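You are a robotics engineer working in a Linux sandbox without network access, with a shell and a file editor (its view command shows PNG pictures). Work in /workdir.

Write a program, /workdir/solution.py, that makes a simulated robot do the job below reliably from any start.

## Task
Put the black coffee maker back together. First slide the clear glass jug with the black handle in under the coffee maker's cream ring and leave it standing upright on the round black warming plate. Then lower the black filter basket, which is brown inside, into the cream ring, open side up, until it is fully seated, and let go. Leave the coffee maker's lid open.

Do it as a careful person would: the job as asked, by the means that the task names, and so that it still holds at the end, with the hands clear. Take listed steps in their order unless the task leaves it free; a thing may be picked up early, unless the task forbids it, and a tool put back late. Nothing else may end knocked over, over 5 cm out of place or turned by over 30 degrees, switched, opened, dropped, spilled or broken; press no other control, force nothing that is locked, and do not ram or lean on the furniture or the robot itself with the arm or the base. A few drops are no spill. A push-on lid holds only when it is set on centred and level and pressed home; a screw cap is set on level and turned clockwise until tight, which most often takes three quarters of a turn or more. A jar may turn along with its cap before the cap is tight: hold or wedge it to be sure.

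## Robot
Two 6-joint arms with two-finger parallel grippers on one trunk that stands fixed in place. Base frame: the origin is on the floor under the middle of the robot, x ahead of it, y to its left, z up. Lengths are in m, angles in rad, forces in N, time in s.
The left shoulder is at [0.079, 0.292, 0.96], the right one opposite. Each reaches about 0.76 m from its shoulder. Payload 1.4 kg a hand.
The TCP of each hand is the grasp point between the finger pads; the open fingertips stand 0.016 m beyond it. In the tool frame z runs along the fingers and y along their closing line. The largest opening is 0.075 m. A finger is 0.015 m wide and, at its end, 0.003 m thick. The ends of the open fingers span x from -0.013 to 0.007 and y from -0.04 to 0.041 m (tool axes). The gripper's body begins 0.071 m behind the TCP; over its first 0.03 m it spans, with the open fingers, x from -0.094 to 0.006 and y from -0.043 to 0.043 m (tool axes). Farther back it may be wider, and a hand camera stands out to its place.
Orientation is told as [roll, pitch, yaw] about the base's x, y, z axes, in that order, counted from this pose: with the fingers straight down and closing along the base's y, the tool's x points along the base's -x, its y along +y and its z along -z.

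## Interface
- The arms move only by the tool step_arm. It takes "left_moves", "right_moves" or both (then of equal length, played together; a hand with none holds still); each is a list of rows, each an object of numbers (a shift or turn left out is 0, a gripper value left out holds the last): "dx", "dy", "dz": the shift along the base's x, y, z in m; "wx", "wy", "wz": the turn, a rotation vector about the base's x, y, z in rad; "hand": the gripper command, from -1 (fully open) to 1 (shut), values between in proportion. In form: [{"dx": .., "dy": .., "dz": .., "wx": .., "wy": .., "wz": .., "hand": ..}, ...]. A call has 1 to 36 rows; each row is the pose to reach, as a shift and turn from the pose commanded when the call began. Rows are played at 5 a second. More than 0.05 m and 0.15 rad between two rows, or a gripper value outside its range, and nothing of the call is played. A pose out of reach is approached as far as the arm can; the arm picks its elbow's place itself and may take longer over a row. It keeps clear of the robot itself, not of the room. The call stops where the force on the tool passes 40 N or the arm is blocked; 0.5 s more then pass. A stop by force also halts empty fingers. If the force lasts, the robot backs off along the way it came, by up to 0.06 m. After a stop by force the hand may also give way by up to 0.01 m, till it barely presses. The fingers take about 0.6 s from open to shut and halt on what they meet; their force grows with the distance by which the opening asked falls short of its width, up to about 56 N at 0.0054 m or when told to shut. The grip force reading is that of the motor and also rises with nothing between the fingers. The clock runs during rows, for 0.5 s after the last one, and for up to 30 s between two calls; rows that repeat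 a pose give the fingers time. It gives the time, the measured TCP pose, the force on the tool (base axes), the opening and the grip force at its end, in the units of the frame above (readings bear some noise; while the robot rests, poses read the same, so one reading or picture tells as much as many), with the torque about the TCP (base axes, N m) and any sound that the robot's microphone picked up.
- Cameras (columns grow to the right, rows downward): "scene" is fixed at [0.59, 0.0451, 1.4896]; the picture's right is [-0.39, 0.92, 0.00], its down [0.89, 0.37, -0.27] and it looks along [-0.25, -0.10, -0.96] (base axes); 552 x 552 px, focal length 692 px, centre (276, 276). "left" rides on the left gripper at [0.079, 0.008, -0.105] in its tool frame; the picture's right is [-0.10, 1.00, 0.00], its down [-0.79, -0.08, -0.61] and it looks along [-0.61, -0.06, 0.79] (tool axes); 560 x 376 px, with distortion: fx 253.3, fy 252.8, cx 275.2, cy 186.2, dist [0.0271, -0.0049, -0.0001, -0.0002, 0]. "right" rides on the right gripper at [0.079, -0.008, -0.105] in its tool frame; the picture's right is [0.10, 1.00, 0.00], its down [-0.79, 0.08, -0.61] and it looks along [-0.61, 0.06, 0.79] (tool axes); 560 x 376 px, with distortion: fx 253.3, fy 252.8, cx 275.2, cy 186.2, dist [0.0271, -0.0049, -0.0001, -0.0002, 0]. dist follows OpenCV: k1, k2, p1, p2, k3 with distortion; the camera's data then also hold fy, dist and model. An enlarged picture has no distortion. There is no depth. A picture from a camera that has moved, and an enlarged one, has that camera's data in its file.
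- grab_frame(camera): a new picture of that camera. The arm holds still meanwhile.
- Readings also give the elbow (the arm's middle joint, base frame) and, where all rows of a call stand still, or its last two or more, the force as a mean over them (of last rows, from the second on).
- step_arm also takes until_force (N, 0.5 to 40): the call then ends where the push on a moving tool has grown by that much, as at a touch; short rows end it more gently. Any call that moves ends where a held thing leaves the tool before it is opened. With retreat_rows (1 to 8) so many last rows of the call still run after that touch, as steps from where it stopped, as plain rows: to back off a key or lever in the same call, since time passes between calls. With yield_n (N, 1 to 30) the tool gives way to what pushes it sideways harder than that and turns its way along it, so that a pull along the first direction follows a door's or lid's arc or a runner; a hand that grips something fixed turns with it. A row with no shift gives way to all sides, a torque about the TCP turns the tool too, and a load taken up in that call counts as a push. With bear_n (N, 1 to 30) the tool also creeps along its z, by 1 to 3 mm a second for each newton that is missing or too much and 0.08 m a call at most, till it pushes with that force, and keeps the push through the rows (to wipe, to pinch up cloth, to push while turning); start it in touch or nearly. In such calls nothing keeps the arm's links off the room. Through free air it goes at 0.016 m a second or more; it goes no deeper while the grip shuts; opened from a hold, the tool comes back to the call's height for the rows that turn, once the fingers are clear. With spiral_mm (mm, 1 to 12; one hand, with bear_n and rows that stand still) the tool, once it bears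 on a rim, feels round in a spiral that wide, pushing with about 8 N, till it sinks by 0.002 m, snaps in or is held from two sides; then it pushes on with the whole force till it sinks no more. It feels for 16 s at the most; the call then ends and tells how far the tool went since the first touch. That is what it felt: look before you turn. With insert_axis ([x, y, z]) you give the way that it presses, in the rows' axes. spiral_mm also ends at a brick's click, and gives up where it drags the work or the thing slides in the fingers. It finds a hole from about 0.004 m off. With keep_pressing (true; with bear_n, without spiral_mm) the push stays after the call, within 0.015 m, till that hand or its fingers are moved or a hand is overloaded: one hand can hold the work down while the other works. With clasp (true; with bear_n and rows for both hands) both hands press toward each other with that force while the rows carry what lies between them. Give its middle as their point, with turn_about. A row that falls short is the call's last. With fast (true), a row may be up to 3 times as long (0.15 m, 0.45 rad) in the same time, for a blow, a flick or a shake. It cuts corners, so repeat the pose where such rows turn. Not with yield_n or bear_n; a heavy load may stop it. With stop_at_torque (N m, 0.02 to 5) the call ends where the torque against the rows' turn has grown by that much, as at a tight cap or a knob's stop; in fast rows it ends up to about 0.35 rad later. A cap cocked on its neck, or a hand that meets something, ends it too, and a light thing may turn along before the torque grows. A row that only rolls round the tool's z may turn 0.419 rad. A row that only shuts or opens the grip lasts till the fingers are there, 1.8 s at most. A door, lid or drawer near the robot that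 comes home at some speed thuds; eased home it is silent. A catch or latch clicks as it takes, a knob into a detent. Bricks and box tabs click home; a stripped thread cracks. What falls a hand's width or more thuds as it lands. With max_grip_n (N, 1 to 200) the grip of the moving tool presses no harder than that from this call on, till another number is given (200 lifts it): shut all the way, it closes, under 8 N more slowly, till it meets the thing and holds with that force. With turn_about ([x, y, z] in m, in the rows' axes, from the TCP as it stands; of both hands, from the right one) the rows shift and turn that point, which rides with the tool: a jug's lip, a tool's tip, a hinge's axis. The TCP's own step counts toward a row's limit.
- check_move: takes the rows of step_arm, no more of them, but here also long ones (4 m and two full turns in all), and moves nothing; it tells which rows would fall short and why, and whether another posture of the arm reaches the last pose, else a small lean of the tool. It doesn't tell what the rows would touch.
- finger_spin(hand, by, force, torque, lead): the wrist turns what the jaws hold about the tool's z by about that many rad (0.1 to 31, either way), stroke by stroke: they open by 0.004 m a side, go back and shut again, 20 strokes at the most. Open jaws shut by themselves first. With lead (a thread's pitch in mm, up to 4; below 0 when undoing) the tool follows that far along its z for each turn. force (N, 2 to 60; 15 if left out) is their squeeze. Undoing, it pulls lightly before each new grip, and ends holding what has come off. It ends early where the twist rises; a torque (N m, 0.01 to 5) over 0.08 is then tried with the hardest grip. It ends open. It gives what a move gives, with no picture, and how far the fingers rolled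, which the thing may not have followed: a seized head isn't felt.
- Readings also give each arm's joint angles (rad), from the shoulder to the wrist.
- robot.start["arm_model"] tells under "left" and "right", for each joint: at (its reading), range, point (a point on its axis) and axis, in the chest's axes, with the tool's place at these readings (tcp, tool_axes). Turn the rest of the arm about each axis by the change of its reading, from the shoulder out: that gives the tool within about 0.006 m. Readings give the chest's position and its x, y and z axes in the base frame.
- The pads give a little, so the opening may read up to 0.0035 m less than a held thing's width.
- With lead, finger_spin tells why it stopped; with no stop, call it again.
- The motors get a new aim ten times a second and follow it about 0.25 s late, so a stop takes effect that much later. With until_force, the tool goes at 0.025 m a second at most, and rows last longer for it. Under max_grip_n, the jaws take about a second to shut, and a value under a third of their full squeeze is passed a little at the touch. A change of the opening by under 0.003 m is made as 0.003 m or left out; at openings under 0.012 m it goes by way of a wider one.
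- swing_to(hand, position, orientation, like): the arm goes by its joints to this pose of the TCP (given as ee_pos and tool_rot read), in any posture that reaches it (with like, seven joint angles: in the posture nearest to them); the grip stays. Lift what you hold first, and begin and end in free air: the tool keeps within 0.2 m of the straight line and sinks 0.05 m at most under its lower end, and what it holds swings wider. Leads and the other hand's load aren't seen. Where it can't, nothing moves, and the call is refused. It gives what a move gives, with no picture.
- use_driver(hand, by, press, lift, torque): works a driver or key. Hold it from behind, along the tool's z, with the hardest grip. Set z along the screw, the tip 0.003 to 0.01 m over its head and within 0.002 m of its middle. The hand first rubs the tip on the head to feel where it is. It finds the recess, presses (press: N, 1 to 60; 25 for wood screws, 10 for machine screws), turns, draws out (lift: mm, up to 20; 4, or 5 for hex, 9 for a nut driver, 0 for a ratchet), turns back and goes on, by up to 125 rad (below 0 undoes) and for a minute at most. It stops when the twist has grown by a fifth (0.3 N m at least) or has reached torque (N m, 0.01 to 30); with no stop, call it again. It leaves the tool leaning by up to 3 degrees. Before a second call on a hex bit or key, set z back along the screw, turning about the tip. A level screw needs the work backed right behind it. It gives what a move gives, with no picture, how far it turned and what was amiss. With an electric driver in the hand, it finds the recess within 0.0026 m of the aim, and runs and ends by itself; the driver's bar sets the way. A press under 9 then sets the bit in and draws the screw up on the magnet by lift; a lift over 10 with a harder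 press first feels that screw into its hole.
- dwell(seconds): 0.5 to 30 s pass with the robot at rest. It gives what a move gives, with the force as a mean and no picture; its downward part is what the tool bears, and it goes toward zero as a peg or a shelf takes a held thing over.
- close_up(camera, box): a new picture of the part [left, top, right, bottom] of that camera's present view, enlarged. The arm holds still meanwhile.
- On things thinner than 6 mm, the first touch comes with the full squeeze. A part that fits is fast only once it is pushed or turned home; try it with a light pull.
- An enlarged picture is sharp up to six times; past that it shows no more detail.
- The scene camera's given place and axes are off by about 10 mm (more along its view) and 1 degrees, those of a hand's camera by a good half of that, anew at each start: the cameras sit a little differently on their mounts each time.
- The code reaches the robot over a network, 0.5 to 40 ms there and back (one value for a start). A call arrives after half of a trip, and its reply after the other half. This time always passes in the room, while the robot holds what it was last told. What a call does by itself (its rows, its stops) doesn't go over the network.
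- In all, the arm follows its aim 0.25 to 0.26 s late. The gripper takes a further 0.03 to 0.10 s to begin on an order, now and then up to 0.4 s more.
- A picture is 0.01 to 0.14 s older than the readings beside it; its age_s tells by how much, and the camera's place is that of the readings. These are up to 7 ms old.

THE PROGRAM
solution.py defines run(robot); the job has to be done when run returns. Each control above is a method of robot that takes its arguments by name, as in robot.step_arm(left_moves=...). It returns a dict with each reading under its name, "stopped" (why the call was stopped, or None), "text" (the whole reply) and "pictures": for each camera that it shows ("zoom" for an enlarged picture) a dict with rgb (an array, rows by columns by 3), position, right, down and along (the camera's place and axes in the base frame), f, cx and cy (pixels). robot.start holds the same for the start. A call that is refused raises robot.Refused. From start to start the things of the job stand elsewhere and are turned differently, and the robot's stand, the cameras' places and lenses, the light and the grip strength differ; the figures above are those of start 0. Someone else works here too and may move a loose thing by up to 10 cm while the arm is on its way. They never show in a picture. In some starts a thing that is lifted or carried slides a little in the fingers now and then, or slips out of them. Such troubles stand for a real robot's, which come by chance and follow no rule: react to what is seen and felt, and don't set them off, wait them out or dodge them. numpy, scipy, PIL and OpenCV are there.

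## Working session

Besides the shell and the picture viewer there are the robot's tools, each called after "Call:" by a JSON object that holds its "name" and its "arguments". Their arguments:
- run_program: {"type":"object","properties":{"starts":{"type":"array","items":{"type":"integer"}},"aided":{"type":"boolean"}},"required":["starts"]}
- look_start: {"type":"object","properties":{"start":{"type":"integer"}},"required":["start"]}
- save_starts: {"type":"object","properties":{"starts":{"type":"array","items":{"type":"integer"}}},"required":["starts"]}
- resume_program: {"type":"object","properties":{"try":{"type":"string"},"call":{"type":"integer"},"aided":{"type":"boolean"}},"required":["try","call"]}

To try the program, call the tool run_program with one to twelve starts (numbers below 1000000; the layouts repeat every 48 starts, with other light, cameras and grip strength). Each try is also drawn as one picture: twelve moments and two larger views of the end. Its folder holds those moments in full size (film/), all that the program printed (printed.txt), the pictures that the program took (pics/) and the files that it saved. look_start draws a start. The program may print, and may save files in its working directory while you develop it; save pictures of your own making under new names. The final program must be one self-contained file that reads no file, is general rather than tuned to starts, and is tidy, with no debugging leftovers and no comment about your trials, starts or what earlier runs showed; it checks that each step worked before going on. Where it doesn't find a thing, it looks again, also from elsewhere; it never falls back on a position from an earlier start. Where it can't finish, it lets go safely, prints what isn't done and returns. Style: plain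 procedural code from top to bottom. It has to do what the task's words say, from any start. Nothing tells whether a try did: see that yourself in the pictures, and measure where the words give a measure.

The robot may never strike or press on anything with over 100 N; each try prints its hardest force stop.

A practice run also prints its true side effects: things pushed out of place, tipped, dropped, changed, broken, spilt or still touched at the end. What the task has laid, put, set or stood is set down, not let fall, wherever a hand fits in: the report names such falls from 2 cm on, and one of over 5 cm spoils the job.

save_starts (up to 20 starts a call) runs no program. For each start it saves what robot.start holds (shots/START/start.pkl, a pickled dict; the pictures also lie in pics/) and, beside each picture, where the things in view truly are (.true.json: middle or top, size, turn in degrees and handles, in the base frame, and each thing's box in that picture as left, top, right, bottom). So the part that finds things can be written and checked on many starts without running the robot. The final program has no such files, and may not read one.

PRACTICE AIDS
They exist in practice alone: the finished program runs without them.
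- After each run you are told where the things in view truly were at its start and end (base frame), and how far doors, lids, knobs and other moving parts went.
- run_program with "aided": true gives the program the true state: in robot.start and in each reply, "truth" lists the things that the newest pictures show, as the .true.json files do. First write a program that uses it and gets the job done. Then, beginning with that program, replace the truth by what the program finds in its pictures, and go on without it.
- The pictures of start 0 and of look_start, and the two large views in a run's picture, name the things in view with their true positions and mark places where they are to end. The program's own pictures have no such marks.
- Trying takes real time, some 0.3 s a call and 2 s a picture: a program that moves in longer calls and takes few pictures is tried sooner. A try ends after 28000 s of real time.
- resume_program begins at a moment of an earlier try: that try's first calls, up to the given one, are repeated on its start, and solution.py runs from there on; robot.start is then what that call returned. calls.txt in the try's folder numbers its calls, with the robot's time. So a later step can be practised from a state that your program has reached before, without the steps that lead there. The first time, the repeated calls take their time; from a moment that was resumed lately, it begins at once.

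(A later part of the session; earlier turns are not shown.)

```bash
cd /workdir; cat src/p1_frames.py src/p2_shapes.py
```

```text
"""Put the coffee maker back together: the jug onto the warming plate, then the basket into the ring.

Shape models of the things are fitted to the edges in the hand cameras' pictures. One Kalman filter
keeps the things' poses together with the errors of the joint readings and the cameras' mounts.
Grasps and ways are chosen for reach and clearance, and each step is checked in a new picture.
"""
from types import SimpleNamespace

import cv2
import numpy as np
from scipy.spatial.distance import cdist
from scipy.spatial.transform import Rotation

HANDS = ("left", "right")
OTHER = {"left": "right", "right": "left"}
X, Y, Z = np.eye(3)
DEG = np.pi / 180


# ---------------------------------------------------------------- frames (all take stacks as well)

def unit(v):
    return v / (np.linalg.norm(v, axis=-1, keepdims=True) + 1e-12)


def turn(axis, angle=1.0):
    """Rotation matrix for the rotation vector axis * angle."""
    v = np.asarray(axis, float) * np.asarray(angle, float)[..., None]
    a = np.linalg.norm(v, axis=-1)[..., None, None]
    k = np.cross(np.eye(3), unit(v)[..., None, :])
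    return np.eye(3) + np.sin(a) * k + (1 - np.cos(a)) * k @ k


def rotvec(R):
    return Rotation.from_matrix(R).as_rotvec()


def frame(p=(0, 0, 0), R=np.eye(3)):
    p = np.asarray(p, float)
    T = np.zeros(np.broadcast_shapes(p.shape[:-1], R.shape[:-2]) + (4, 4))
    T[..., :3, :3], T[..., :3, 3], T[..., 3, 3] = R, p, 1
    return T


def inv(T):
    R = T[..., :3, :3].swapaxes(-1, -2)
    return frame(-(R @ T[..., :3, 3:])[..., 0], R)


def put(T, points):
    return points @ T[..., :3, :3].swapaxes(-1, -2) + T[..., None, :3, 3]


def nudged(T, x):
    """A pose shifted and turned on the spot by six numbers in the base's axes."""
    return frame(T[..., :3, 3] + x[..., :3], turn(x[..., 3:]) @ T[..., :3, :3])


def raised(T, height):
    return frame(np.multiply.outer(height, Z)) @ T


def upright(p, yaw):
    return frame(p, turn(Z, yaw))


def yaw_of(T):
    return np.arctan2(T[..., 1, 0], T[..., 0, 0])


def tilt_of(T):
    return np.arccos(np.clip(T[..., 2, 2], -1, 1))


def heading(yaw):
    return np.stack([np.cos(yaw), np.sin(yaw), 0 * yaw], -1)


def wrap(angle):
    return (angle + np.pi) % (2 * np.pi) - np.pi


def pointing(yaw, pitch):
    """Tool axes for fingers that point towards yaw and down by pitch, closing level."""
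    return turn(Z, yaw) @ turn(Y, np.asarray(pitch) + np.pi / 2)


def grid(*axes):
    return [a.ravel() for a in np.meshgrid(*axes, indexing="ij")]


# ---------------------------------------------------------------- arm kinematics

JOINTS = [0, 1, 3, 4, 5, 6]


def arm_model(start, hand):
    told = start["arm_model"][hand]
    chest = frame(start["chest position"], np.array(start["chest axes"]).T)
    point = put(chest, np.array(told["point"])[JOINTS])
    axis = unit(np.array(told["axis"])[JOINTS] @ chest[:3, :3].T)
    tool = chest @ frame(told["tcp"], Rotation.from_matrix(np.array(told["tool_axes"]).T).as_matrix())
    across = np.cross(axis[5], np.cross(axis[4], axis[5]))
    wrist = point[4] + axis[4] * ((point[5] - point[4]) @ across) / (axis[4] @ across)
    return SimpleNamespace(at=np.array(told["at"])[JOINTS], range=np.array(told["range"])[JOINTS],
                           point=point, axis=axis, tool=tool, wrist=wrist)


def links(arm, q):
    """How each link has moved from the model's posture, from the shoulder out."""
    moved = [np.eye(4)]
    for i in range(6):
        R = turn(arm.axis[i], q[..., i] - arm.at[i])
        moved.append(moved[-1] @ frame(arm.point[i] - R @ arm.point[i], R))
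    return moved[1:]


def tool_pose(arm, q):
    return links(arm, q)[-1] @ arm.tool


def angle_about(axis, a, b):
    return np.arctan2(np.cross(a, b) @ axis, (a * b).sum(-1) - (a @ axis) * (b @ axis))


def joints_for(arm, T):
    """Joint angles for a tool pose, elbow up. Out of reach, the elbow comes out straight."""
    base, shoulder, elbow, cuff = arm.point[:4]
    swivel, bend, _, _, wag, roll = arm.axis
    motion = T @ inv(arm.tool)
    wrist = put(motion, arm.wrist[None])[..., 0, :]
    first = angle_about(swivel, arm.wrist - base, wrist - base)
    back = turn(swivel, -first)
    wrist = base + (back @ (wrist - base)[..., None])[..., 0]
    R = back @ motion[..., :3, :3]
    side = bend @ np.cross(wag, roll)
    fifth = (np.arcsin(np.clip((R @ roll) @ bend, -1, 1)) - np.arcsin(roll @ bend)) * np.sign(side)
    pitch = angle_about(bend, turn(wag, fifth) @ roll, R @ roll)
    sixth = angle_about(roll, wag, ((turn(bend, pitch) @ turn(wag, fifth)).swapaxes(-1, -2) @ R) @ wag)
    span = wrist - turn(bend, pitch) @ (arm.wrist - cuff) - shoulder
    upper, fore = elbow - shoulder, cuff - elbow
    cosine = ((span ** 2).sum(-1) - upper @ upper - fore @ fore) / (2 * np.sqrt((upper @ upper) * (fore @ fore)))
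    bent = angle_about(bend, upper, fore)
    third = np.arccos(np.clip(cosine, -1, 1)) * np.sign(bent) - bent
    second = angle_about(bend, upper + turn(bend, third) @ fore, span)
    q = arm.at + np.stack([first, second, third, pitch - second - third, fifth, sixth], -1)
    middle = arm.range.mean(1)
    return middle + wrap(q - middle)


# ---------------------------------------------------------------- shapes of the things
# Each thing has its own frame, z up. The machine's origin is the middle of the warming plate and
# its x points to the switch; the jug's x points to its handle and the basket's x to its tab.
# "table" is the one that jug and basket stand on, "stand" the lower one under the machine.
# "ring" stands in for the machine until it is known which way that faces.

HEIGHT = {"ring": 0.449, "machine": 0.449, "table": 0.48, "stand": 0.42, "jug": 0.48, "basket": 0.48}
ROUND = {"machine": 0.075, "jug": 0.062, "basket": 0.067}       # what lies beyond this radius shows the turn
FIXED = ("ring", "table", "stand", "machine")
LOOSE = ("basket", "jug")
SEAT = {"jug": 0.0, "basket": 0.1545}       # height of the foot over the plate when in place
FOOT = {"jug": 0.052, "basket": 0.021}      # radius on which a thing stands
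DARK, BROWN, GLASS, ROOM, TOP, CREAM = 0.0, 0.25, 0.35, 0.7, 0.75, 1.0


def loft(rings, shades, step=0.006):
    """Mesh through closed rings: its faces, and points along its edges with the two faces there."""
    rings = np.asarray(rings, float)
    ahead = np.roll(rings, -1, 1)
    quad = np.stack([rings[:-1], ahead[:-1], ahead[1:], rings[1:]], 2)
    normal = unit(np.cross(quad[:, :, 2] - quad[:, :, 0], quad[:, :, 3] - quad[:, :, 1]))
    face = np.concatenate([normal, np.broadcast_to(np.reshape(shades, (-1, 1, 1)), normal.shape[:2] + (1,))], 2)
    edge = np.r_[np.concatenate([rings[1:-1], ahead[1:-1], face[:-1], face[1:]], 2).reshape(-1, 14),
                 np.concatenate([rings[:-1], rings[1:], face, np.roll(face, 1, 1)], 2).reshape(-1, 14)]
    count = np.ceil(np.round(np.linalg.norm(edge[:, 3:6] - edge[:, :3], axis=1) / step, 2)).astype(int)
    edge = np.repeat(edge, count, 0)
    part = np.concatenate([(np.arange(n) + 0.5) / n for n in count if n])[:, None]
    along = edge[:, 3:6] - edge[:, :3]
    return dict(quad=quad.reshape(-1, 4, 3), face=face.reshape(-1, 4), point=edge[:, :3] + part * along,
                tangent=unit(along), one=edge[:, 6:10], two=edge[:, 10:])


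def lathe(profile, n=48):
    """Round body from rows of (radius, height, shade of the band that follows)."""
    circle = heading(np.arange(n) * 2 * np.pi / n) * (1 + (np.pi / n) ** 2 / 4)
    return loft([r * circle + z * Z for r, z, _ in profile], [shade for _, _, shade in profile[:-1]])


def capped(rings, shade=DARK, step=0.006):
    rings = np.array(rings, float)
    return loft([0 * rings[0] + rings[0].mean(0), *rings, 0 * rings[-1] + rings[-1].mean(0)], shade, step)


def oblong(x0, x1, y0, y1, z, r=0.0):
    corners = np.array([[x1 - r, y1 - r, z], [x0 + r, y1 - r, z], [x0 + r, y0 + r, z], [x1 - r, y0 + r, z]])
    arcs = (np.arange(4)[:, None] + np.linspace(0, 1, 4 if r else 1)) * np.pi / 2
    return (corners[:, None] + r * heading(arcs)).reshape(-1, 3)


def block(x0, x1, y, z0, z1, r=0.0, T=np.eye(4)):
    return capped([put(T, oblong(x0, x1, -y, y, z, r)) for z in (z0, z1)])


def rod(path, r, n=16):
    path = np.asarray(path, float)
    around = heading(np.arange(n) * 2 * np.pi / n)
    rings = []
    for p, d in zip(path, unit(np.gradient(path, axis=0))):
        side = unit(Y - d * d[1])
        rings.append(p + r * around @ np.array([side, np.cross(d, side), d]))
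    return capped(rings)


def join(*parts):
    return {key: np.concatenate([part[key] for part in parts]) for key in parts[0]}


def table_mesh(r):
    return lathe([(0, -0.012, DARK), (r - 0.003, -0.012, DARK), (r, -0.009, DARK), (r, -0.003, DARK),
                  (r - 0.003, 0, DARK), (r - 0.0055, 0, TOP), (0, 0, TOP)], 72)


def make_meshes():
    ring = lathe([(0.0555, 0.16, CREAM), (0.0735, 0.16, CREAM), (0.0735, 0.2093, CREAM),
                  (0.0555, 0.2093, CREAM), (0.0555, 0.16, CREAM)])
    arc = heading(np.linspace(0, np.pi, 13))[:, :2] * 0.07 + (0, 0.152)
    hinge = frame((-0.152, 0, 0.261), turn(Y, -10 * DEG))
    lid = [put(hinge, np.array([(x, y, z) for y, z in [(0.07, 0.002), *arc, (-0.07, 0.002)]]))
           for x in (-0.006, 0.002)]
    machine = join(ring, capped(lid),
                   lathe([(0, -0.029, DARK), (0.0734, -0.029, DARK), (0.0734, -0.002, DARK), (0, -0.002, DARK)]),
                   block(-0.15, 0, 0.0705, -0.029, -0.003, 0.012),
                   block(-0.15, -0.0724, 0.0705, -0.003, 0.074, 0.012),
                   block(-0.15, -0.0737, 0.072, 0.074, 0.2536, 0.029),
                   block(0, 0.025, 0.009, -0.004, 0.004, 0, frame((0.074, 0, 0.185), turn(Y, -25 * DEG))))
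    basket = join(block(0.051, 0.0965, 0.0095, 0.072, 0.079),
                  lathe([(0, 0, DARK), (0.021, 0, DARK), (0.055, 0.0545, DARK), (0.0652, 0.0545, DARK),
                         (0.0652, 0.0606, DARK), (0.051, 0.0606, DARK), (0.051, 0.092, DARK),
                         (0.0495, 0.092, BROWN), (0.0495, 0.055, BROWN), (0.018, 0.004, BROWN), (0, 0.004, BROWN)]))
    bend = [(0.084 + 0.014 * np.sin(a), 0, 0.094 + 0.014 * np.cos(a)) for a in np.linspace(0, np.pi / 2, 5)]
    jug = join(rod([(0.056, 0, 0.107), (0.07, 0, 0.108), *bend, (0.098, 0, 0.084), (0.098, 0, 0.0305)], 0.007),
               lathe([(0, 0, GLASS), (0.05, 0, GLASS), (0.0567, 0.005, GLASS), (0.0587, 0.014, GLASS),
                      (0.0587, 0.088, GLASS), (0.0578, 0.098, DARK), (0.0543, 0.113, GLASS), (0.0494, 0.135, GLASS),
                      (0.0474, 0.135, GLASS), (0.056, 0.085, GLASS), (0.056, 0.005, GLASS), (0, 0.005, GLASS)]))
    return dict(ring=ring, machine=machine, table=table_mesh(0.1651), stand=table_mesh(0.1701), basket=basket, jug=jug)


def finger_mesh(width):
    """Both fingers in the tool frame, from sections of (z, back x, front x, inner y, outer y)."""
    sections = [(-0.057, -0.094, 0.008, 0.002, 0.0225), (-0.047, -0.094, 0.007, 0.002, 0.0208),
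                (-0.036, -0.058, 0.0067, 0.002, 0.0163), (-0.022, -0.041, 0.0065, 0.0017, 0.0108),
                (-0.011, -0.0305, 0.0063, 0.001, 0.0068), (0.003, -0.018, 0.0065, 0.0002, 0.004),
                (0.0142, -0.007, 0.0065, 0, 0.0025), (0.016, -0.005, 0.0045, 0, 0.0025)]
    return join(*[capped([oblong(x0, x1, *sorted(side * (width / 2 + np.array(ys))), z)
                          for z, x0, x1, *ys in sections], GLASS, 0.003) for side in (1, -1)])


MESH = make_meshes()
PALM = block(-0.094, 0.01, 0.062, -0.1, -0.056)

# For clearances, things are upright blocks (x from, x to, half width, z from, z to, corner radius) ...
SOLIDS = {
    "ring": [(-0.08, 0.08, 0.08, 0, 0.3, 0.08)],
    "table": [(-0.166, 0.166, 0.166, -0.48, 0, 0.166)],
    "stand": [(-0.171, 0.171, 0.171, -0.42, 0, 0.171)],
    "machine": [(-0.074, 0.074, 0.074, 0.16, 0.21, 0.074), (-0.15, 0.074, 0.074, -0.03, 0, 0.07),
                (-0.152, -0.073, 0.072, -0.03, 0.255, 0.012), (-0.2, -0.148, 0.07, 0.25, 0.48, 0),
                (0.07, 0.105, 0.015, 0.17, 0.205, 0)],
    "jug": [(-0.06, 0.06, 0.06, 0, 0.136, 0.06), (0.05, 0.105, 0.007, 0.028, 0.115, 0.007)],
    "basket": [(-0.066, 0.066, 0.066, 0.04, 0.061, 0.066), (-0.052, 0.052, 0.052, 0, 0.092, 0.052),
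               (0.05, 0.097, 0.01, 0.071, 0.08, 0)],
    "body": [(-0.126, 0.126, 0.41, 0.812, 0.85, 0), (-0.055, 0.055, 0.1, 0, 0.85, 0)]}


def ball_ring(r, z, size):
    return [(*(r * d[:2]), z, size) for d in heading(np.arange(10) * np.pi / 5)]


# ... and whatever moves is a set of balls (x, y, z, radius).
BALLS = {
    "jug": np.array(ball_ring(0.045, 0.015, 0.015) + ball_ring(0.037, 0.07, 0.024) + ball_ring(0.04, 0.123, 0.013)
                    + [(0.098, 0, 0.035, 0.008), (0.098, 0, 0.07, 0.008), (0.095, 0, 0.105, 0.01)]),
    "basket": np.array(ball_ring(0.057, 0.058, 0.01) + ball_ring(0.042, 0.083, 0.01)
                       + [(0, 0, 0.028, 0.03), (0.087, 0, 0.076, 0.012)]),
    "palm": np.array([(x, y, -0.09, 0.023) for x in (-0.075, -0.013) for y in (-0.028, 0.028)]
                     + [(-0.044, 0, -0.125, 0.035), (0.087, 0, -0.115, 0.022), (0.04, 0, -0.11, 0.015)])}


def finger_balls(width):
    spots = [(0, 0.012, 0.005), (0, -0.005, 0.006), (-0.017, -0.003, 0.005), (-0.03, -0.018, 0.007),
             (-0.002, -0.03, 0.009), (-0.05, -0.037, 0.009), (-0.07, -0.049, 0.01), (-0.086, -0.055, 0.011),
             (-0.004, -0.055, 0.012)]
    return np.array([(x, side * (width / 2 + r), z, r) for x, z, r in spots for side in (1, -1)])
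```

```bash
cd /workdir; cat src/p4_plan.py
```

```text
# ---------------------------------------------------------------- reach and clearance

def distance(name, points):
    """From points in a thing's frame to its solids."""
    x0, x1, y, z0, z1, r = np.array(SOLIDS[name], "f").T
    points = points.astype("f")[..., None]
    dx = abs(points[..., 0, :] - (x0 + x1) / 2) - (x1 - x0) / 2 + r
    dy = abs(points[..., 1, :]) - y + r
    dz = abs(points[..., 2, :] - (z0 + z1) / 2) - (z1 - z0) / 2
    flat = np.sqrt(dx.clip(0) ** 2 + dy.clip(0) ** 2) + np.maximum(dx, dy).clip(None, 0) - r
    return (np.sqrt(flat.clip(0) ** 2 + dz.clip(0) ** 2) + np.maximum(flat, dz).clip(None, 0)).min(-1)


def obstacles(s, *without):
    return {name: pose(s, name) for name in things(s) if name not in without and not s.parent[name]}


def clearance(around, centres, radii):
    gaps = [(distance(name, put(inv(T), centres)) - radii).min(-1) for name, T in around.items()]
    return np.min([np.ones(centres.shape[:-2]), *gaps], 0)


def leeway(around, centres, radii):
    """How far balls are inside the space taken to be free: near the shoulders, and from there to the tables."""
    flat = centres[..., :2]
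    inside = [0.4 - np.linalg.norm(flat - (0.08, y), axis=-1) for y in (-0.29, 0.29)]
    for end in (T[:2, 3] for name, T in around.items() if name in ("table", "machine", "ring")):
        nearest = (flat @ end / (end @ end)).clip(0, 1)[..., None] * end
        inside.append(0.25 - np.linalg.norm(flat - nearest, axis=-1))
    return (np.max(inside, 0) - radii).min(-1)


def arm_balls(arm, moved):
    elbow, cuff, motor, wrist = (put(moved[i], p[None]) for i, p in
                                 ((1, arm.point[2]), (2, arm.point[3]), (3, arm.point[4]), (3, arm.wrist)))
    forearm = elbow + np.array([[0.2], [0.4], [0.6], [0.8]]) * (cuff - elbow)
    return np.concatenate([forearm, cuff, wrist, cuff + motor - wrist], -2), np.array([0.03] * 4 + [0.043, 0.044, 0.049])


def hand_balls(width):
    return np.r_[finger_balls(width), BALLS["palm"]]


def moved_balls(T, balls):
    return np.c_[put(T, balls[:, :3]), balls[:, 3]]


def loaded_balls(name, grasp):
    return np.r_[hand_balls(0.015), moved_balls(inv(grasp), BALLS[name])]


def occupied(s, hand, T, balls):
    """Balls that cover an arm with its tool at T, and the given ones that ride on the tool."""
    arm = s.arm[hand]
    return np.r_[np.c_[arm_balls(arm, links(arm, joints_for(arm, T)))], moved_balls(T, balls)]


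def joints(s, hand, T):
    """The joint readings at which the tool truly is at T."""
    arm = s.arm[hand]
    q = joints_for(arm, nudged(T, -tool_error(hand, s.x))) - s.x[SLOT[hand]]
    return arm.at + (q - arm.at) / (1 + s.x[SLOT[hand + " slope"]])


def margins(s, hand, T, around, balls, other=None):
    """For a stack of tool poses, what is left (in metres or the like) to the joints' ends, to the robot's
    body, to the things around and to the unknown room. other: balls of the other arm to stay away from."""
    arm = s.arm[hand]
    q = np.array([joints_for(arm, T), joints(s, hand, T)])
    left = np.ones((len(T), 4))
    left[:, 0] = np.min([0.16 * (q - arm.range[:, 0]).min(2), 0.16 * (arm.range[:, 1] - q).min(2),
                         0.07 * (q[..., 2] - 0.45), 0.16 * (2.65 - q[..., 2])], (0, 1))
    k = left[:, 0] > 0
    limbs, sizes = arm_balls(arm, links(arm, q[:, k]))
    centres, radii = np.concatenate([*limbs, put(T[k], balls[:, :3])], 1), np.r_[sizes, sizes, balls[:, 3]]
    left[k, 1] = 2 * ((distance("body", centres) - radii).min(1) - 0.045)
    left[k, 2] = clearance(around, centres, radii)
    left[k, 3] = 0.02 + leeway(around, centres, radii)
    if other is not None:
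        for ball, radius in zip(centres.swapaxes(0, 1), radii):
            left[k, 1] = np.minimum(left[k, 1], (cdist(ball, other[:, :3]) - other[:, 3]).min(1) - radius - 0.04)
    left[:, 1] -= s.caution
    return left


def penalty(left):
    return ((0.03 - left).clip(0) / 0.02) ** 2


def strain(left):
    """The cost of having these margins; infinite where one is too small."""
    return np.where(left.min(-1) > 0.005, penalty(left).sum(-1), np.inf)


def route(s, hand, start, goal, balls, around, other, up=None, room=0.04, straightness=200):
    """Tool poses of a clear way from start to goal, or None. up: a direction in the tool frame to keep upright;
    room: the clearance to aim for. The straight way is bent by sine waves in x, y, z and yaw, which are
    improved step by step from several first guesses."""
    arm, t = s.arm[hand], np.linspace(0, 1, 29)[:, None]
    way = tool_pose(arm, (1 - t) * joints_for(arm, start) + t * joints_for(arm, goal))
    way[:, :3, 3] = (1 - t) * start[:3, 3] + t * goal[:3, 3]
    if up is not None:
        up = way[:, :3, :3] @ up
        way[:, :3, :3] = turn(np.cross(up, unit((1 - t) * up[0] + t * up[-1]))) @ way[:, :3, :3]
    waves = np.sin(np.pi * t * np.arange(1, 7))
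    wanted = (0.03, 0.03, room, 0.03)
    stiffness = np.repeat(straightness * np.arange(1, 7) ** 2, 4)
    probes = 0.003 * np.r_[np.zeros((1, 4)), np.eye(4)][:, None, None]
    for first in (np.outer([0, 0.12], np.eye(4)[2]), s.random.normal((0, 0, 0.08, 0), 0.08, (8, 4))):
        sizes = np.zeros((len(first), 6, 4))
        sizes[:, 0] = first
        for stride in np.geomspace(0.05, 0.001, 18):
            bend = waves @ sizes + probes
            ways = frame(way[:, :3, 3] + bend[..., :3], turn(Z, 4 * bend[..., 3]) @ way[:, :3, :3])
            left = margins(s, hand, ways.reshape(-1, 4, 4), around, balls, other).reshape(bend.shape)
            lack = 1.5 * (1 - left / wanted).clip(0) + 200 * (0.014 - left).clip(0)
            gain = np.einsum("tk,dntm->nkdtm", waves, (lack[1:] - lack[0]) / 0.003).reshape(len(first), 24, -1)
            lack, flat = lack[0].reshape(len(first), -1, 1), sizes.reshape(len(first), -1, 1)
            cost = (lack ** 2).sum((1, 2)) + flat[..., 0] ** 2 @ stiffness
            change = np.linalg.solve(gain @ gain.swapaxes(1, 2) + np.diag(stiffness),
                                     gain @ lack + stiffness[:, None] * flat).reshape(sizes.shape)
            sizes -= change * stride / np.maximum(stride, np.linalg.norm(change, axis=(1, 2), keepdims=True))
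        left = left[0, cost.argmin()]
        if (left > np.minimum(left[0] - 0.002 + 0.04 * t, (left[-1] - 0.002).clip(0, 0.008))).all():
            return ways[0, cost.argmin()]
    if DEBUG: no_route(s, hand, ways[0, cost.argmin()], left, other, up)
    return None


def other_arm(s, hand):
    other = OTHER[hand]
    name = held(s, other)
    return occupied(s, other, pose(s, other), loaded_balls(name, grip(s, name)) if name else hand_balls(OPEN))


def empty_route(s, hand, goal, width, other):
    return route(s, hand, pose(s, hand), goal, hand_balls(width), obstacles(s), other)


def loaded_route(s, hand, name, grasp, start, goal, other):
    """The tool's way for carrying a thing, held by this grasp, from one of its poses to another.
    Across the table it is kept low and away from the edge; elsewhere it is given room to swing."""
    across = gap(np.array([start, goal]), pose(s, "table")).max() < 0.15
    return route(s, hand, start @ grasp, goal @ grasp, loaded_balls(name, grasp), obstacles(s, name), other,
                 grasp[2, :3], *((0.027, 3000) if across else (0.06, 200)))


def lookouts(s, hand, target, keep_off, azimuths=np.arange(-90, 91, 15) * DEG):
    """Tool poses from which the hand's camera has a good view of the target, best first."""
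    azimuth, pitch, far = grid(azimuths, np.arange(40, 91, 10) * DEG, np.arange(0.26, 0.63, 0.04))
    R = pointing(azimuth, pitch)
    mount = s.base[hand + " camera"]
    sight = R @ mount[:3, :3] @ unit(np.array([0, -0.33, 1]))
    T = frame(target - far[:, None] * sight - R @ mount[:3, 3], R)
    left = margins(s, hand, T, obstacles(s), hand_balls(OPEN), keep_off) - (0, 0, 0.03, 0)
    along = ((target - keep_off[:, :3]) @ sight.T).clip(0.05, far)
    aside = np.linalg.norm(target - along[..., None] * sight - keep_off[:, None, :3], axis=-1) - keep_off[:, 3:]
    cost = strain(left) + 10 * far + 30 * (0.08 - aside.min(0)).clip(0) + 2 * abs(pitch - 65 * DEG)
    return T[np.argsort(cost)[:np.isfinite(cost).sum()]]


# ---------------------------------------------------------------- choosing grasps and places

def wall_grasps(azimuths, radius, height, lean, cost):
    """Pinches of a round wall from above; the hand slants along the wall."""
    return [(frame(radius * heading(a) + height * Z, turn(heading(a - np.pi / 2), lean) @ pointing(a + side, p * DEG)),
             0.055 * Z, cost + (0.4 if p < 55 else 0))
            for a in np.array(azimuths) * DEG for side in (-np.pi / 2, np.pi / 2) for p in (48, 62, 76)]


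def make_grasps():
    """Rows of the tool's pose in the thing's frame, the shift from there that frees the fingers, and a cost."""
    jug = [(frame((0.092, 0, 0.085), pointing(np.pi, p * DEG)), away, 0.0)
           for p in (20, 25, 30) for away in (0.06 * Z, 0.04 * X + 0.015 * Z)]
    jug += [(frame((0.091, 0, z), pointing(np.pi, p * DEG)), 0.055 * Z, 0.0)
            for p, z in ((40, 0.09), (52, 0.095), (64, 0.099))]
    jug += wall_grasps((60, 90, 120, 150, 210, 240, 270, 300), 0.052, 0.122, 12 * DEG, 1.0)
    basket = wall_grasps(range(60, 301, 30), 0.05, 0.083, 0.0, 0.0)
    return {name: [np.array(column) for column in zip(*rows)] for name, rows in (("jug", jug), ("basket", basket))}


GRASPS = make_grasps()
OPEN = 0.075
GAPE = 0.044        # opening of the fingers on their way to a grasp and from it
LIFT = 0.02         # how high a thing is lifted off the table
HOVER = 0.011       # how high the jug's foot is over the plate while it slides in
DEAD_END = 20       # cost of a spot from which a thing cannot be carried into the machine
LEAVE = {"jug": 0.04 * X, "basket": 0.05 * Z}       # the hand's way out after letting go in the machine


def in_machine(s, name):
    """Whether the jug is at least partly under the ring, or the basket in it."""
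    return gap(pose(s, name), pose(s, "machine")) < {"jug": 0.12, "basket": 0.05}[name]


def lifted(s, name):
    """A standing thing's pose after it has been lifted."""
    if name == "jug" and in_machine(s, name):
        return upright((*pose(s, name)[:2, 3], HEIGHT["machine"] + HOVER), yaw_of(pose(s, name)))
    return raised(pose(s, name), LIFT)


def tool_costs(s, hand, name, tools):
    """Cost of passing through sets of tool poses (..., steps, 4, 4), the thing itself left aside."""
    flat = tools.reshape(-1, *tools.shape[-3:])
    cost, around = np.zeros(len(flat)), obstacles(s, name)
    for step in range(flat.shape[1]):
        k = np.isfinite(cost)
        cost[k] += strain(margins(s, hand, flat[k, step], around, hand_balls(GAPE))) / flat.shape[1]
    return cost.reshape(tools.shape[:-3])


def load_costs(s, name, poses, *without):
    balls = BALLS[name]
    return strain(clearance(obstacles(s, name, *without), put(poses, balls[:, :3]), balls[:, 3])[..., None])


def grasp_costs(s, hand, name, spots, above, grasps, away):
    """Cost of taking a thing from each spot to the pose above it, or the other way, with each grasp."""
    ways = np.broadcast_arrays(spots[:, None], spots[:, None] @ frame(away), above[:, None])
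    return tool_costs(s, hand, name, np.stack(ways, 2) @ grasps[:, None])


def table_spots(s, name):
    """Poses in which a thing could stand on the table, and the cost of each."""
    table = pose(s, "table")
    x, y, yaw = grid(*[np.arange(-2, 3) * 0.042] * 2, np.arange(0, 360, 15) * DEG)
    spots = upright(table[:3, 3] + np.c_[x, y, 0 * x], yaw)
    cost = load_costs(s, name, spots, "table", "stand") + 3 * gap(spots, pose(s, name)) + 40 * (x * x + y * y)
    k = np.isfinite(cost) & (np.hypot(x, y) < 0.1)
    return spots[k], cost[k]


def home_costs(s, hand, name, grasps):
    """The ways of a thing into the machine (its poses, step by step) and the cost of each with each grasp."""
    machine, now = pose(s, "machine"), pose(s, name)
    if name == "jug":
        side, yaw, way_in = grid((-1, 1), np.arange(30, 81, 5) * DEG, np.arange(-45, 46, 15) * DEG)
        yaw = side * yaw
        steps = np.stack([r * heading(way_in) + HOVER * Z for r in (0.16, 0.105, 0.05, 0)] + [0 * heading(yaw)], 1)
    else:
        yaw = np.arange(-110, 111, 10) * DEG
        steps = np.multiply.outer(SEAT[name] + np.array([0.078, 0.025, 0]), Z)[None]
    ways = machine @ upright(steps, yaw[:, None])
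    cost = 0.3 * abs(yaw) + 4 * (gap(ways[:, 0], now) - gap(ways[:, 0], now).min())
    if in_machine(s, name):
        ways, cost = ways[:, -2:], 3 * abs(wrap(yaw_of(ways[:, 0]) - yaw_of(now)))
    else:
        cost += load_costs(s, name, ways[:, :-1], "machine", "stand").mean(1) + load_costs(s, name, ways[:, 0])
    passed = np.concatenate([ways, ways[:, -1:] @ frame(LEAVE[name])], 1)
    return ways, tool_costs(s, hand, name, passed[:, None] @ grasps[:, None]) + cost[:, None]


def plan(s, name):
    """The next carry of a thing: (cost, hand, grasp number, spot). Spot None means into the machine; otherwise
    it is stood elsewhere on the table: where it can be taken better or, as the basket, leaves room for the jug."""
    grasps, away, liking = (column.copy() for column in GRASPS[name])
    take = {h: s.tried[name, h].copy() for h in HANDS}
    holder, early = s.parent[name], name == "basket" and not in_machine(s, "jug")
    for h in HANDS:
        if holder:
            grasps[s.grasp_number] = grip(s, name)
            take[h] += np.where((np.arange(len(grasps)) == s.grasp_number) & (h == holder), 0, np.inf)
        else:
            take[h] += liking + grasp_costs(s, h, name, pose(s, name)[None], lifted(s, name)[None], grasps, away)[0]
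    home = {h: home_costs(s, h, name, grasps)[1].min(0) for h in HANDS}
    options = [(np.inf if early else (take[h] + home[h]).min(), h, (take[h] + home[h]).argmin(), None) for h in HANDS]
    spots, stand = table_spots(s, name)
    if early:
        for other, room in (("jug", 0.17), ("machine", 0.3), ("basket", 0.05)):
            stand += 100 * (room - gap(spots, pose(s, other))).clip(0)
    if len(spots) and min(option[0] for option in options) > 3.5:
        there = {h: np.full((len(spots), len(grasps)), np.inf) for h in HANDS}
        for h in HANDS:
            k = np.isfinite(np.minimum(take[h], home[h]))
            there[h][:, k] = grasp_costs(s, h, name, spots, raised(spots, LIFT), grasps[k], away[k])
        onward = np.min([(there[h] + liking + home[h]).min(1) for h in HANDS], 0)
        for h in HANDS:
            total = take[h] + there[h] + (2.5 + stand + np.minimum(onward, DEAD_END))[:, None]
            spot, number = np.unravel_index(total.argmin(), total.shape)
            options.append((total.min(), h, number, spots[spot]))
    return min(options, key=lambda option: option[0])


def delivery(s, hand, name, grasp, start, spot, other):
    """The last steps of a thing to a spot or into the machine and the tool's way to the first of them, or None."""
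    if spot is None:
        ways, cost = home_costs(s, hand, name, grasp[None])
        ways = ways[np.argsort(cost[:, 0])[:min(3, np.isfinite(cost).sum())]]
    else:
        ways = [np.array([raised(spot, LIFT), spot])]
    for steps in ways:
        if spot is None and in_machine(s, name):
            return steps, np.array([start, steps[0]]) @ grasp
        way = loaded_route(s, hand, name, grasp, start, raised(steps[0], 0.004), other)
        if way is not None:
            return steps, way
    return None


def resting_place(s, name):
    """The nearest spot on the table for a held thing, and the tool's pose in the thing's frame once it stands.
    If it hangs so askew that the hand cannot right it, it has to swing upright about the lowest point of its
    foot; the third result is its pose before that, in the spot's frame. None if there is no such place."""
    hand, now, held_as = s.parent[name], pose(s, name), grip(s, name)
    meant, away = (column[s.grasp_number] for column in GRASPS[name][:2])
    foot = FOOT[name] * heading(np.arange(0, 360, 15) * DEG)
    spots, cost = table_spots(s, name)
    cost += 20 * gap(spots, now) + 2 * abs(wrap(yaw_of(spots) - yaw_of(now))) + s.random.uniform(0, 1, len(spots))
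    best, least = None, np.inf
    for grasp, extra in ((held_as, 0), (frame(held_as[:3, 3], meant[:3, :3]), 1)):
        hanging = grasp @ inv(held_as)
        swung = put(hanging, foot)
        hanging = frame((foot - swung)[swung[:, 2].argmin()]) @ hanging
        above = raised(spots @ hanging, LIFT)
        tools = np.stack([above @ held_as, spots @ grasp, spots @ frame(away) @ grasp], 1)
        total = cost + extra + load_costs(s, name, above) + tool_costs(s, hand, name, tools)
        if total.min(initial=np.inf) < least:
            best, least = (spots[total.argmin()], grasp, hanging), total.min()
    return best
```

```bash
cd /workdir; cat src/p5_move.py
```

```text
# ---------------------------------------------------------------- moving and looking

FRICTION = np.array([0.003, 0.009, 0.0055, 0.0055, 0.0045, 0.004])      # how far each joint trails its command
STIFFNESS = np.array([80, 80, 80, 10, 10, 10])      # N m per rad
WEIGHT = {"jug": 3.4, "basket": 1.0}


class Setback(Exception):
    """A step did not go as planned; the job goes on from what is seen next."""


def finger_order(width):
    return 1 - 2 * width / OPEN


def apart(a, b):
    """Distance and angle between two poses."""
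    return np.linalg.norm(a[:3, 3] - b[:3, 3]), np.linalg.norm(rotvec(a[:3, :3].T @ b[:3, :3]))


def step(s, hand, rows):
    """One call of step_arm, after which the readings and the doubt about the arm's play are renewed."""
    before = readings(s, hand)
    reply = s.robot.step_arm(**{hand + "_moves": rows})
    s.read.update(reply)
    k, kept = SLOT[hand + " play"], np.exp(-np.linalg.norm(readings(s, hand) - before) / 0.8)
    s.x[k] *= kept
    s.cov[k, :] *= kept
    s.cov[:, k] *= kept
    loosen(s, hand + " play", PLAY * np.sqrt(1 - kept ** 2))
    if reply["stopped"]:
        s.friction[hand] = np.zeros(6)
        raise Setback(reply["stopped"])


def command(s, hand, q, weight):
    """The tool pose to ask for so that the joints come to rest at q under the weight of the held thing."""
    arm, name = s.arm[hand], held(s, hand)
    moved = links(arm, q)
    centre = put(moved[-1] @ arm.tool @ (inv(grip(s, name)) if name else np.eye(4)), 0.06 * Z[None])[0]
    levers = [np.cross(centre - put(T, p[None])[0], -Z) @ T[:3, :3] @ axis
              for T, p, axis in zip(moved, arm.point, arm.axis)]
    return tool_pose(arm, q - weight * np.array(levers) / STIFFNESS)


def glide(s, hand, poses, pace=0.012, width=None, weight=None):
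    """Move the tool through true poses, at most `pace` metres a row, making up for friction and sag.
    On the way the fingers go to `width`, and the hand takes up or hands over a load till it bears `weight`."""
    arm = s.arm[hand]
    way = np.r_[[readings(s, hand)], joints(s, hand, np.array(poses))].clip(*arm.range.T)
    tools = tool_pose(arm, way)
    spans = np.array([apart(a, b) for a, b in zip(tools, tools[1:])]) / (pace, min(3.5 * pace, 0.08))
    passed = np.r_[0, np.cumsum(spans.max(1) + 1e-6)]
    weight = s.weight[hand] if weight is None else weight
    t = np.linspace(0, 1, int(1.3 * passed[-1] + abs(weight - s.weight[hand])) + 2)[1:]
    path = np.stack([np.interp(passed[-1] * (t - 0.04 * np.sin(2 * np.pi * t)), passed, q) for q in way.T], 1)
    for part in np.array_split(path, 1 + len(path) // 34):
        last, lead, rows = readings(s, hand), s.friction[hand], []
        origin = command(s, hand, last + lead, s.weight[hand])
        for q in [*part, part[-1]]:
            last, lead = q, np.clip(lead + 4 * (q - last), -FRICTION, FRICTION)
            s.weight[hand] += np.clip(weight - s.weight[hand], -1, 1)
            T = command(s, hand, q + lead, s.weight[hand])
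            shift = np.r_[T[:3, 3] - origin[:3, 3], rotvec(T[:3, :3] @ origin[:3, :3].T)]
            rows.append(dict(zip(("dx", "dy", "dz", "wx", "wy", "wz"), shift.tolist())))
        if width is not None:
            rows[0]["hand"] = finger_order(width)
        step(s, hand, rows)
        s.friction[hand] = np.clip(last + lead - readings(s, hand), -FRICTION, FRICTION)
        short, askew = apart(tool_pose(arm, last), tool_pose(arm, readings(s, hand)))
        if DEBUG: moved(s, hand, last, len(rows))
        if held(s, hand):
            check_hold(s, hand, held(s, hand))
        if short > 0.04 or askew > 0.2:
            s.caution = min(s.caution + 0.01, 0.03)
            raise Setback(f"the {hand} arm fell {short:.3f} m short")


def settle(s, hand, T, within=0.002, tries=4):
    """Bring the tool to a pose close by, correcting until the readings say that it is there."""
    for _ in range(tries):
        short, askew = apart(pose(s, hand), T)
        if short < within and askew < 6 * within:
            break
        glide(s, hand, [T])


def fingers(s, hand, width):
    step(s, hand, [{"hand": finger_order(width)}] * 4)


def look(s, hand):
    return digest(s, hand, s.robot.grab_frame(camera=hand)["pictures"][hand])


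def go_to_lookout(s, hand, poses):
    """Take an empty hand to one of the best of these poses, or else back beside its shoulder."""
    side = 1 if hand == "left" else -1
    for T in [*poses[:1], *poses[4:30:12], frame((0.28, 0.33 * side, 0.86), pointing(-0.4 * side, 70 * DEG))]:
        way = empty_route(s, hand, T, OPEN, other_arm(s, hand))
        if way is not None:
            glide(s, hand, way[1:], 0.03, OPEN)
            return


def look_around(s, hand, target, attempt):
    """Look at a point from high up; each attempt does so from another side."""
    if not held(s, hand):
        inward = 1 if hand == "right" else -1
        azimuths = inward * (np.array([-15, 0, 15]) + (30, 65, 0, 45)[attempt % 4]) * DEG
        poses = lookouts(s, hand, target, other_arm(s, hand), azimuths)
        go_to_lookout(s, hand, poses[poses[:, 2, 3] > 0.72])
    return look(s, hand)


def survey(s):
    """Look with both hands until the machine, the tables, the basket and the jug are seen. Returns what is not."""
    unseen = set(LOOSE)
    for attempt in range(4):
        for hand, name in (("right", "table"), ("left", "machine")):
            name = next((n for n in (name, "machine", "ring") if n in s.base), None)
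            ahead = np.array([0.5, 0.12 if hand == "left" else -0.12, 0.48])
            target = (pose(s, name)[:3, 3] + ahead) / 2 if name else ahead
            shares = look_around(s, hand, target + 0.07 * Z, attempt)
            unseen -= {n for n in LOOSE if (shares[n] or 0) > (0.55 if in_place(s, n) else 0.62)}
        missing = [name for name in ("machine", "table", "stand") if name not in s.base] + sorted(unseen)
        if not missing and min(s.turn_seen.values()) > 6:
            break
    return missing


# ---------------------------------------------------------------- the steps of the job

def in_place(s, name):
    if not {name, "machine"} <= set(obstacles(s)):
        return False
    T = inv(pose(s, "machine")) @ pose(s, name)
    allowed = 0.015 if name == "jug" and in_place(s, "basket") else 0.008
    return np.hypot(*T[:2, 3]) < allowed and abs(T[2, 3] - SEAT[name]) < 0.004 and tilt_of(T) < 4 * DEG


def stand_by(s, hand, target, tools, balls):
    """Bring the idle hand to where it sees a thing at the target pose and is out of the other hand's way."""
    keep_off = np.concatenate([occupied(s, OTHER[hand], T, balls) for T in tools])
    go_to_lookout(s, hand, lookouts(s, hand, target[:3, 3] + 0.06 * Z, keep_off))


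def look_for_change(s, hand, name, needed=True):
    """Look, and raise a setback unless the loose things still stand where they were and the named one is seen."""
    were = {n: pose(s, n) for n in obstacles(s) if n in LOOSE}
    share = look(s, hand)[name]
    for n, was in were.items():
        shift, angle = apart(was, pose(s, n))
        if shift > 0.018 or angle > 15 * DEG:
            raise Setback(f"the {n} is not where it was")
    if (share or 0) < 0.55 and (needed or share is not None):
        raise Setback(f"the {name} is not seen where it was")


def check_hold(s, hand, name):
    if not 0.0015 < opening(s, hand) < 0.022:
        raise Setback(f"the {name} is not in the fingers")


def look_at_load(s, hand, name, both=True):
    shares = [look(s, h)[name] or 0 for h in ((OTHER[hand], hand) if both else (hand,))]
    if max(shares) < 0.55:
        raise Setback(f"the {name} is not seen in the fingers")


def approach(s, hand, name, before, other):
    """The empty hand's way to a pose that is given in a thing's frame."""
    way = empty_route(s, hand, pose(s, name) @ before, GAPE, other)
    if way is None:
        raise Setback(f"no clear way to the {name}")
    return way


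def take(s, hand, name, number):
    """Grasp a thing and lift it a little."""
    grasp = GRASPS[name][0][number]
    before = frame(GRASPS[name][1][number]) @ grasp
    way = approach(s, hand, name, before, other_arm(s, hand))
    far = np.nonzero(np.linalg.norm(way[:, :3, 3] - way[-1, :3, 3], axis=1) > 0.06)[0]
    if len(far) > 1:
        glide(s, hand, way[1:far[-1] + 1], 0.03, GAPE)
        look_for_change(s, hand, name, False)
        way = approach(s, hand, name, before, other_arm(s, hand))
    glide(s, hand, way[1:], 0.02, GAPE)
    look_for_change(s, hand, name)
    settle(s, hand, pose(s, name) @ before, 0.004)
    s.trail[hand] = [pose(s, hand)]
    glide(s, hand, [pose(s, name) @ grasp])
    look_for_change(s, hand, name)
    settle(s, hand, pose(s, name) @ grasp)
    fingers(s, hand, 0.0)
    check_hold(s, hand, name)
    goal = lifted(s, name)
    assume(s, name, inv(pose(s, hand)) @ pose(s, name), np.repeat([0.003, 3 * DEG], 3), hand)
    s.trail[hand], s.grasp_number = [], number
    glide(s, hand, [goal @ grip(s, name)], 0.008, weight=WEIGHT[name])
    look_at_load(s, hand, name)
    if not has_slid(s, name):
        settle(s, hand, goal @ grip(s, name), 0.006, 2)


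def has_slid(s, name):
    """Whether the fingers have come so far towards the rim, or round the handle, that the hold is poor."""
    meant, now = GRASPS[name][0][s.grasp_number], grip(s, name)
    return now[2, 3] - meant[2, 3] > 0.012 or np.linalg.norm(now[2, :3] - meant[2, :3]) > 20 * DEG


def bring(s, hand, name, way, needed=True):
    """Take the held thing along a way of the tool, in stretches, with a look at it after each."""
    stretch = np.cumsum(np.linalg.norm(np.diff(way[:, :3, 3], axis=0), axis=1))
    stretch = (stretch / (stretch[-1] + 1e-6) * np.ceil(stretch[-1] / 0.13)).astype(int)
    held_as = grip(s, name)
    for k in np.unique(stretch):
        if k > stretch[0]:
            share = look(s, hand)[name] or 0
            shift, angle = apart(held_as, grip(s, name))
            if shift > 0.012 or angle > 8 * DEG or (needed and share < 0.5):
                raise Setback(f"the {name} has slid in the fingers")
        glide(s, hand, way[1:][stretch == k], 0.02)


def let_go(s, hand, name, T, away):
    """Set the held thing down at T, open the fingers and draw them away."""
    settle(s, hand, raised(T, 0.005) @ grip(s, name), 0.002, 3)
    glide(s, hand, [raised(T, -0.001) @ grip(s, name)], 0.004)
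    glide(s, hand, [raised(T, -0.001) @ grip(s, name)], weight=0.0)
    here = pose(s, name)
    fingers(s, hand, GAPE)
    assume(s, name, upright((*here[:2, 3], T[2, 3]), yaw_of(here)), standing(0.004, 4 * DEG))
    if name == "basket" and in_machine(s, name):
        loosen(s, name, np.repeat([0.003, 4 * DEG], 3))
    out = frame(T[:3, :3] @ away) @ pose(s, hand)
    s.trail[hand] = [out]
    glide(s, hand, [out])
    settle(s, hand, out, 0.006, 1)
    s.trail[hand] = []
    look(s, hand)
    look(s, OTHER[hand])


def deliver(s, hand, name, spot):
    """Carry the held thing to a spot on the table or, without one, into the machine, and leave it there."""
    found = delivery(s, hand, name, grip(s, name), pose(s, name), spot, other_arm(s, hand))
    if found is None:
        raise Setback(f"no clear way for the {name}")
    anchor = "machine" if spot is None else "table"
    steps = inv(pose(s, anchor)) @ found[0]
    bring(s, hand, name, found[1])
    if spot is None:
        tools = [pose(s, hand), *(found[0] @ grip(s, name))]
        stand_by(s, OTHER[hand], found[0][-1], tools, loaded_balls(name, grip(s, name)))
    for k, T in enumerate(steps[:-1]):
        if k:
            s.trail[hand].append(pose(s, hand))
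            glide(s, hand, [pose(s, anchor) @ T @ grip(s, name)])
        look_at_load(s, hand, name, k in (0, len(steps) - 2))
        tools = pose(s, anchor) @ steps[k:] @ grip(s, name)
        if margins(s, hand, tools, obstacles(s, name), hand_balls(GAPE)).min() < -0.002:
            raise Setback(f"the {name} cannot be set down as it is held now")
        settle(s, hand, tools[0], 0.003)
    let_go(s, hand, name, pose(s, anchor) @ steps[-1], LEAVE[name] if spot is None else GRASPS[name][1][s.grasp_number])


def put_aside(s, name):
    """Stand a held thing on the table nearby, even if it cannot be seen."""
    hand = s.parent[name]
    go_to_lookout(s, OTHER[hand], [])
    found = resting_place(s, name)
    if found is None:
        raise Setback(f"there is no room to set the {name} down")
    spot, grasp, hanging = found
    way = loaded_route(s, hand, name, grip(s, name), pose(s, name), raised(spot @ hanging, LIFT), other_arm(s, hand))
    if way is None:
        raise Setback(f"no clear way to set the {name} down")
    bring(s, hand, name, way, False)
    if tilt_of(hanging) > 3 * DEG:
        glide(s, hand, [spot @ hanging @ grip(s, name), spot @ grasp], 0.006, weight=WEIGHT[name] / 2)
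        assume(s, name, inv(grasp), np.repeat([0.004, 5 * DEG], 3), hand)
    look(s, hand)
    let_go(s, hand, name, spot, GRASPS[name][1][s.grasp_number])


def carry(s, name):
    """Carry a thing one stage further: to a better spot on the table, or into the machine.
    While the jug has no way in, every other carry moves the basket aside instead."""
    cost, hand, number, spot = plan(s, name)
    blocked = cost > DEAD_END and name == "jug" and not s.parent[name] and not any(in_machine(s, n) for n in LOOSE)
    s.making_room = blocked and not s.making_room
    if s.making_room:
        name, (cost, hand, number, spot) = "basket", plan(s, "basket")
    if DEBUG: planned(s, name, cost, hand, number, spot)
    if not np.isfinite(cost):
        if s.parent[name]:
            return put_aside(s, name)
        raise Setback(f"there is no way to carry the {name}")
    s.tried[name, hand][number] += 0.6
    if s.parent[name]:
        grasp, start, way_there = grip(s, name), pose(s, name), []
    else:
        grasp, start = GRASPS[name][0][number], lifted(s, name)
        way_there = approach(s, hand, name, frame(GRASPS[name][1][number]) @ grasp, None)[::3]
    found = delivery(s, hand, name, grasp, start, spot, None)
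    if found is None:
        raise Setback(f"no clear way for the {name}")
    steps, way = found
    stand_by(s, OTHER[hand], start, [*way_there, *way[::3], *(steps @ grasp)], loaded_balls(name, grasp))
    if not s.parent[name]:
        look_for_change(s, OTHER[hand], name, False)
        take(s, hand, name, number)
    if has_slid(s, name) and not in_machine(s, name):
        return put_aside(s, name)
    return deliver(s, hand, name, spot)


def back_off(s):
    """After a setback, take the hands out of close quarters the way they came, and open the empty ones."""
    for hand in HANDS:
        name, trail = held(s, hand), s.trail[hand]
        s.trail[hand] = []
        if name and opening(s, hand) < 0.0015:
            here = pose(s, name)
            away = LEAVE[name] if in_machine(s, name) else 0.05 * Z
            level = HEIGHT["machine"] + SEAT[name] if in_machine(s, name) else HEIGHT[name]
            assume(s, name, upright((*here[:2, 3], level), yaw_of(here)), standing(0.01, 10 * DEG))
            trail, s.weight[hand] = [frame(here[:3, :3] @ away) @ pose(s, hand)], 0.0
        if not held(s, hand) and opening(s, hand) < GAPE - 0.005:
            fingers(s, hand, GAPE)
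        if trail:
            glide(s, hand, trail[::-1])


def run(robot):
    s = new_state(robot)
    if DEBUG: begin(s)
    for hand in HANDS:
        digest(s, hand, robot.start["pictures"][hand])
    missing, searches = [], 0
    for attempts_left in range(26, 0, -1):
        try:
            back_off(s)
            missing = survey(s)
            searches = searches + 1 if missing else 0
            to_do = [name for name in ("jug", "basket") if not in_place(s, name)]
            in_hand = [name for name in LOOSE if s.parent.get(name)]
            give_up = searches > 2 or attempts_left < 5
            if in_hand and (give_up or missing):
                put_aside(s, in_hand[0])
            elif give_up or not to_do:
                break
            elif not missing:
                carry(s, (in_hand + to_do)[0])
        except (Setback, robot.Refused) as why:
            print("Setback:", why)
            if DEBUG: log("Setback:", why)
    if missing:
        print("Not seen:", ", ".join(missing))
    to_do = [name for name in ("jug", "basket") if not in_place(s, name)]
    print("Not done, as not in the coffee maker: " + ", ".join(to_do) if to_do else "Done.")
```

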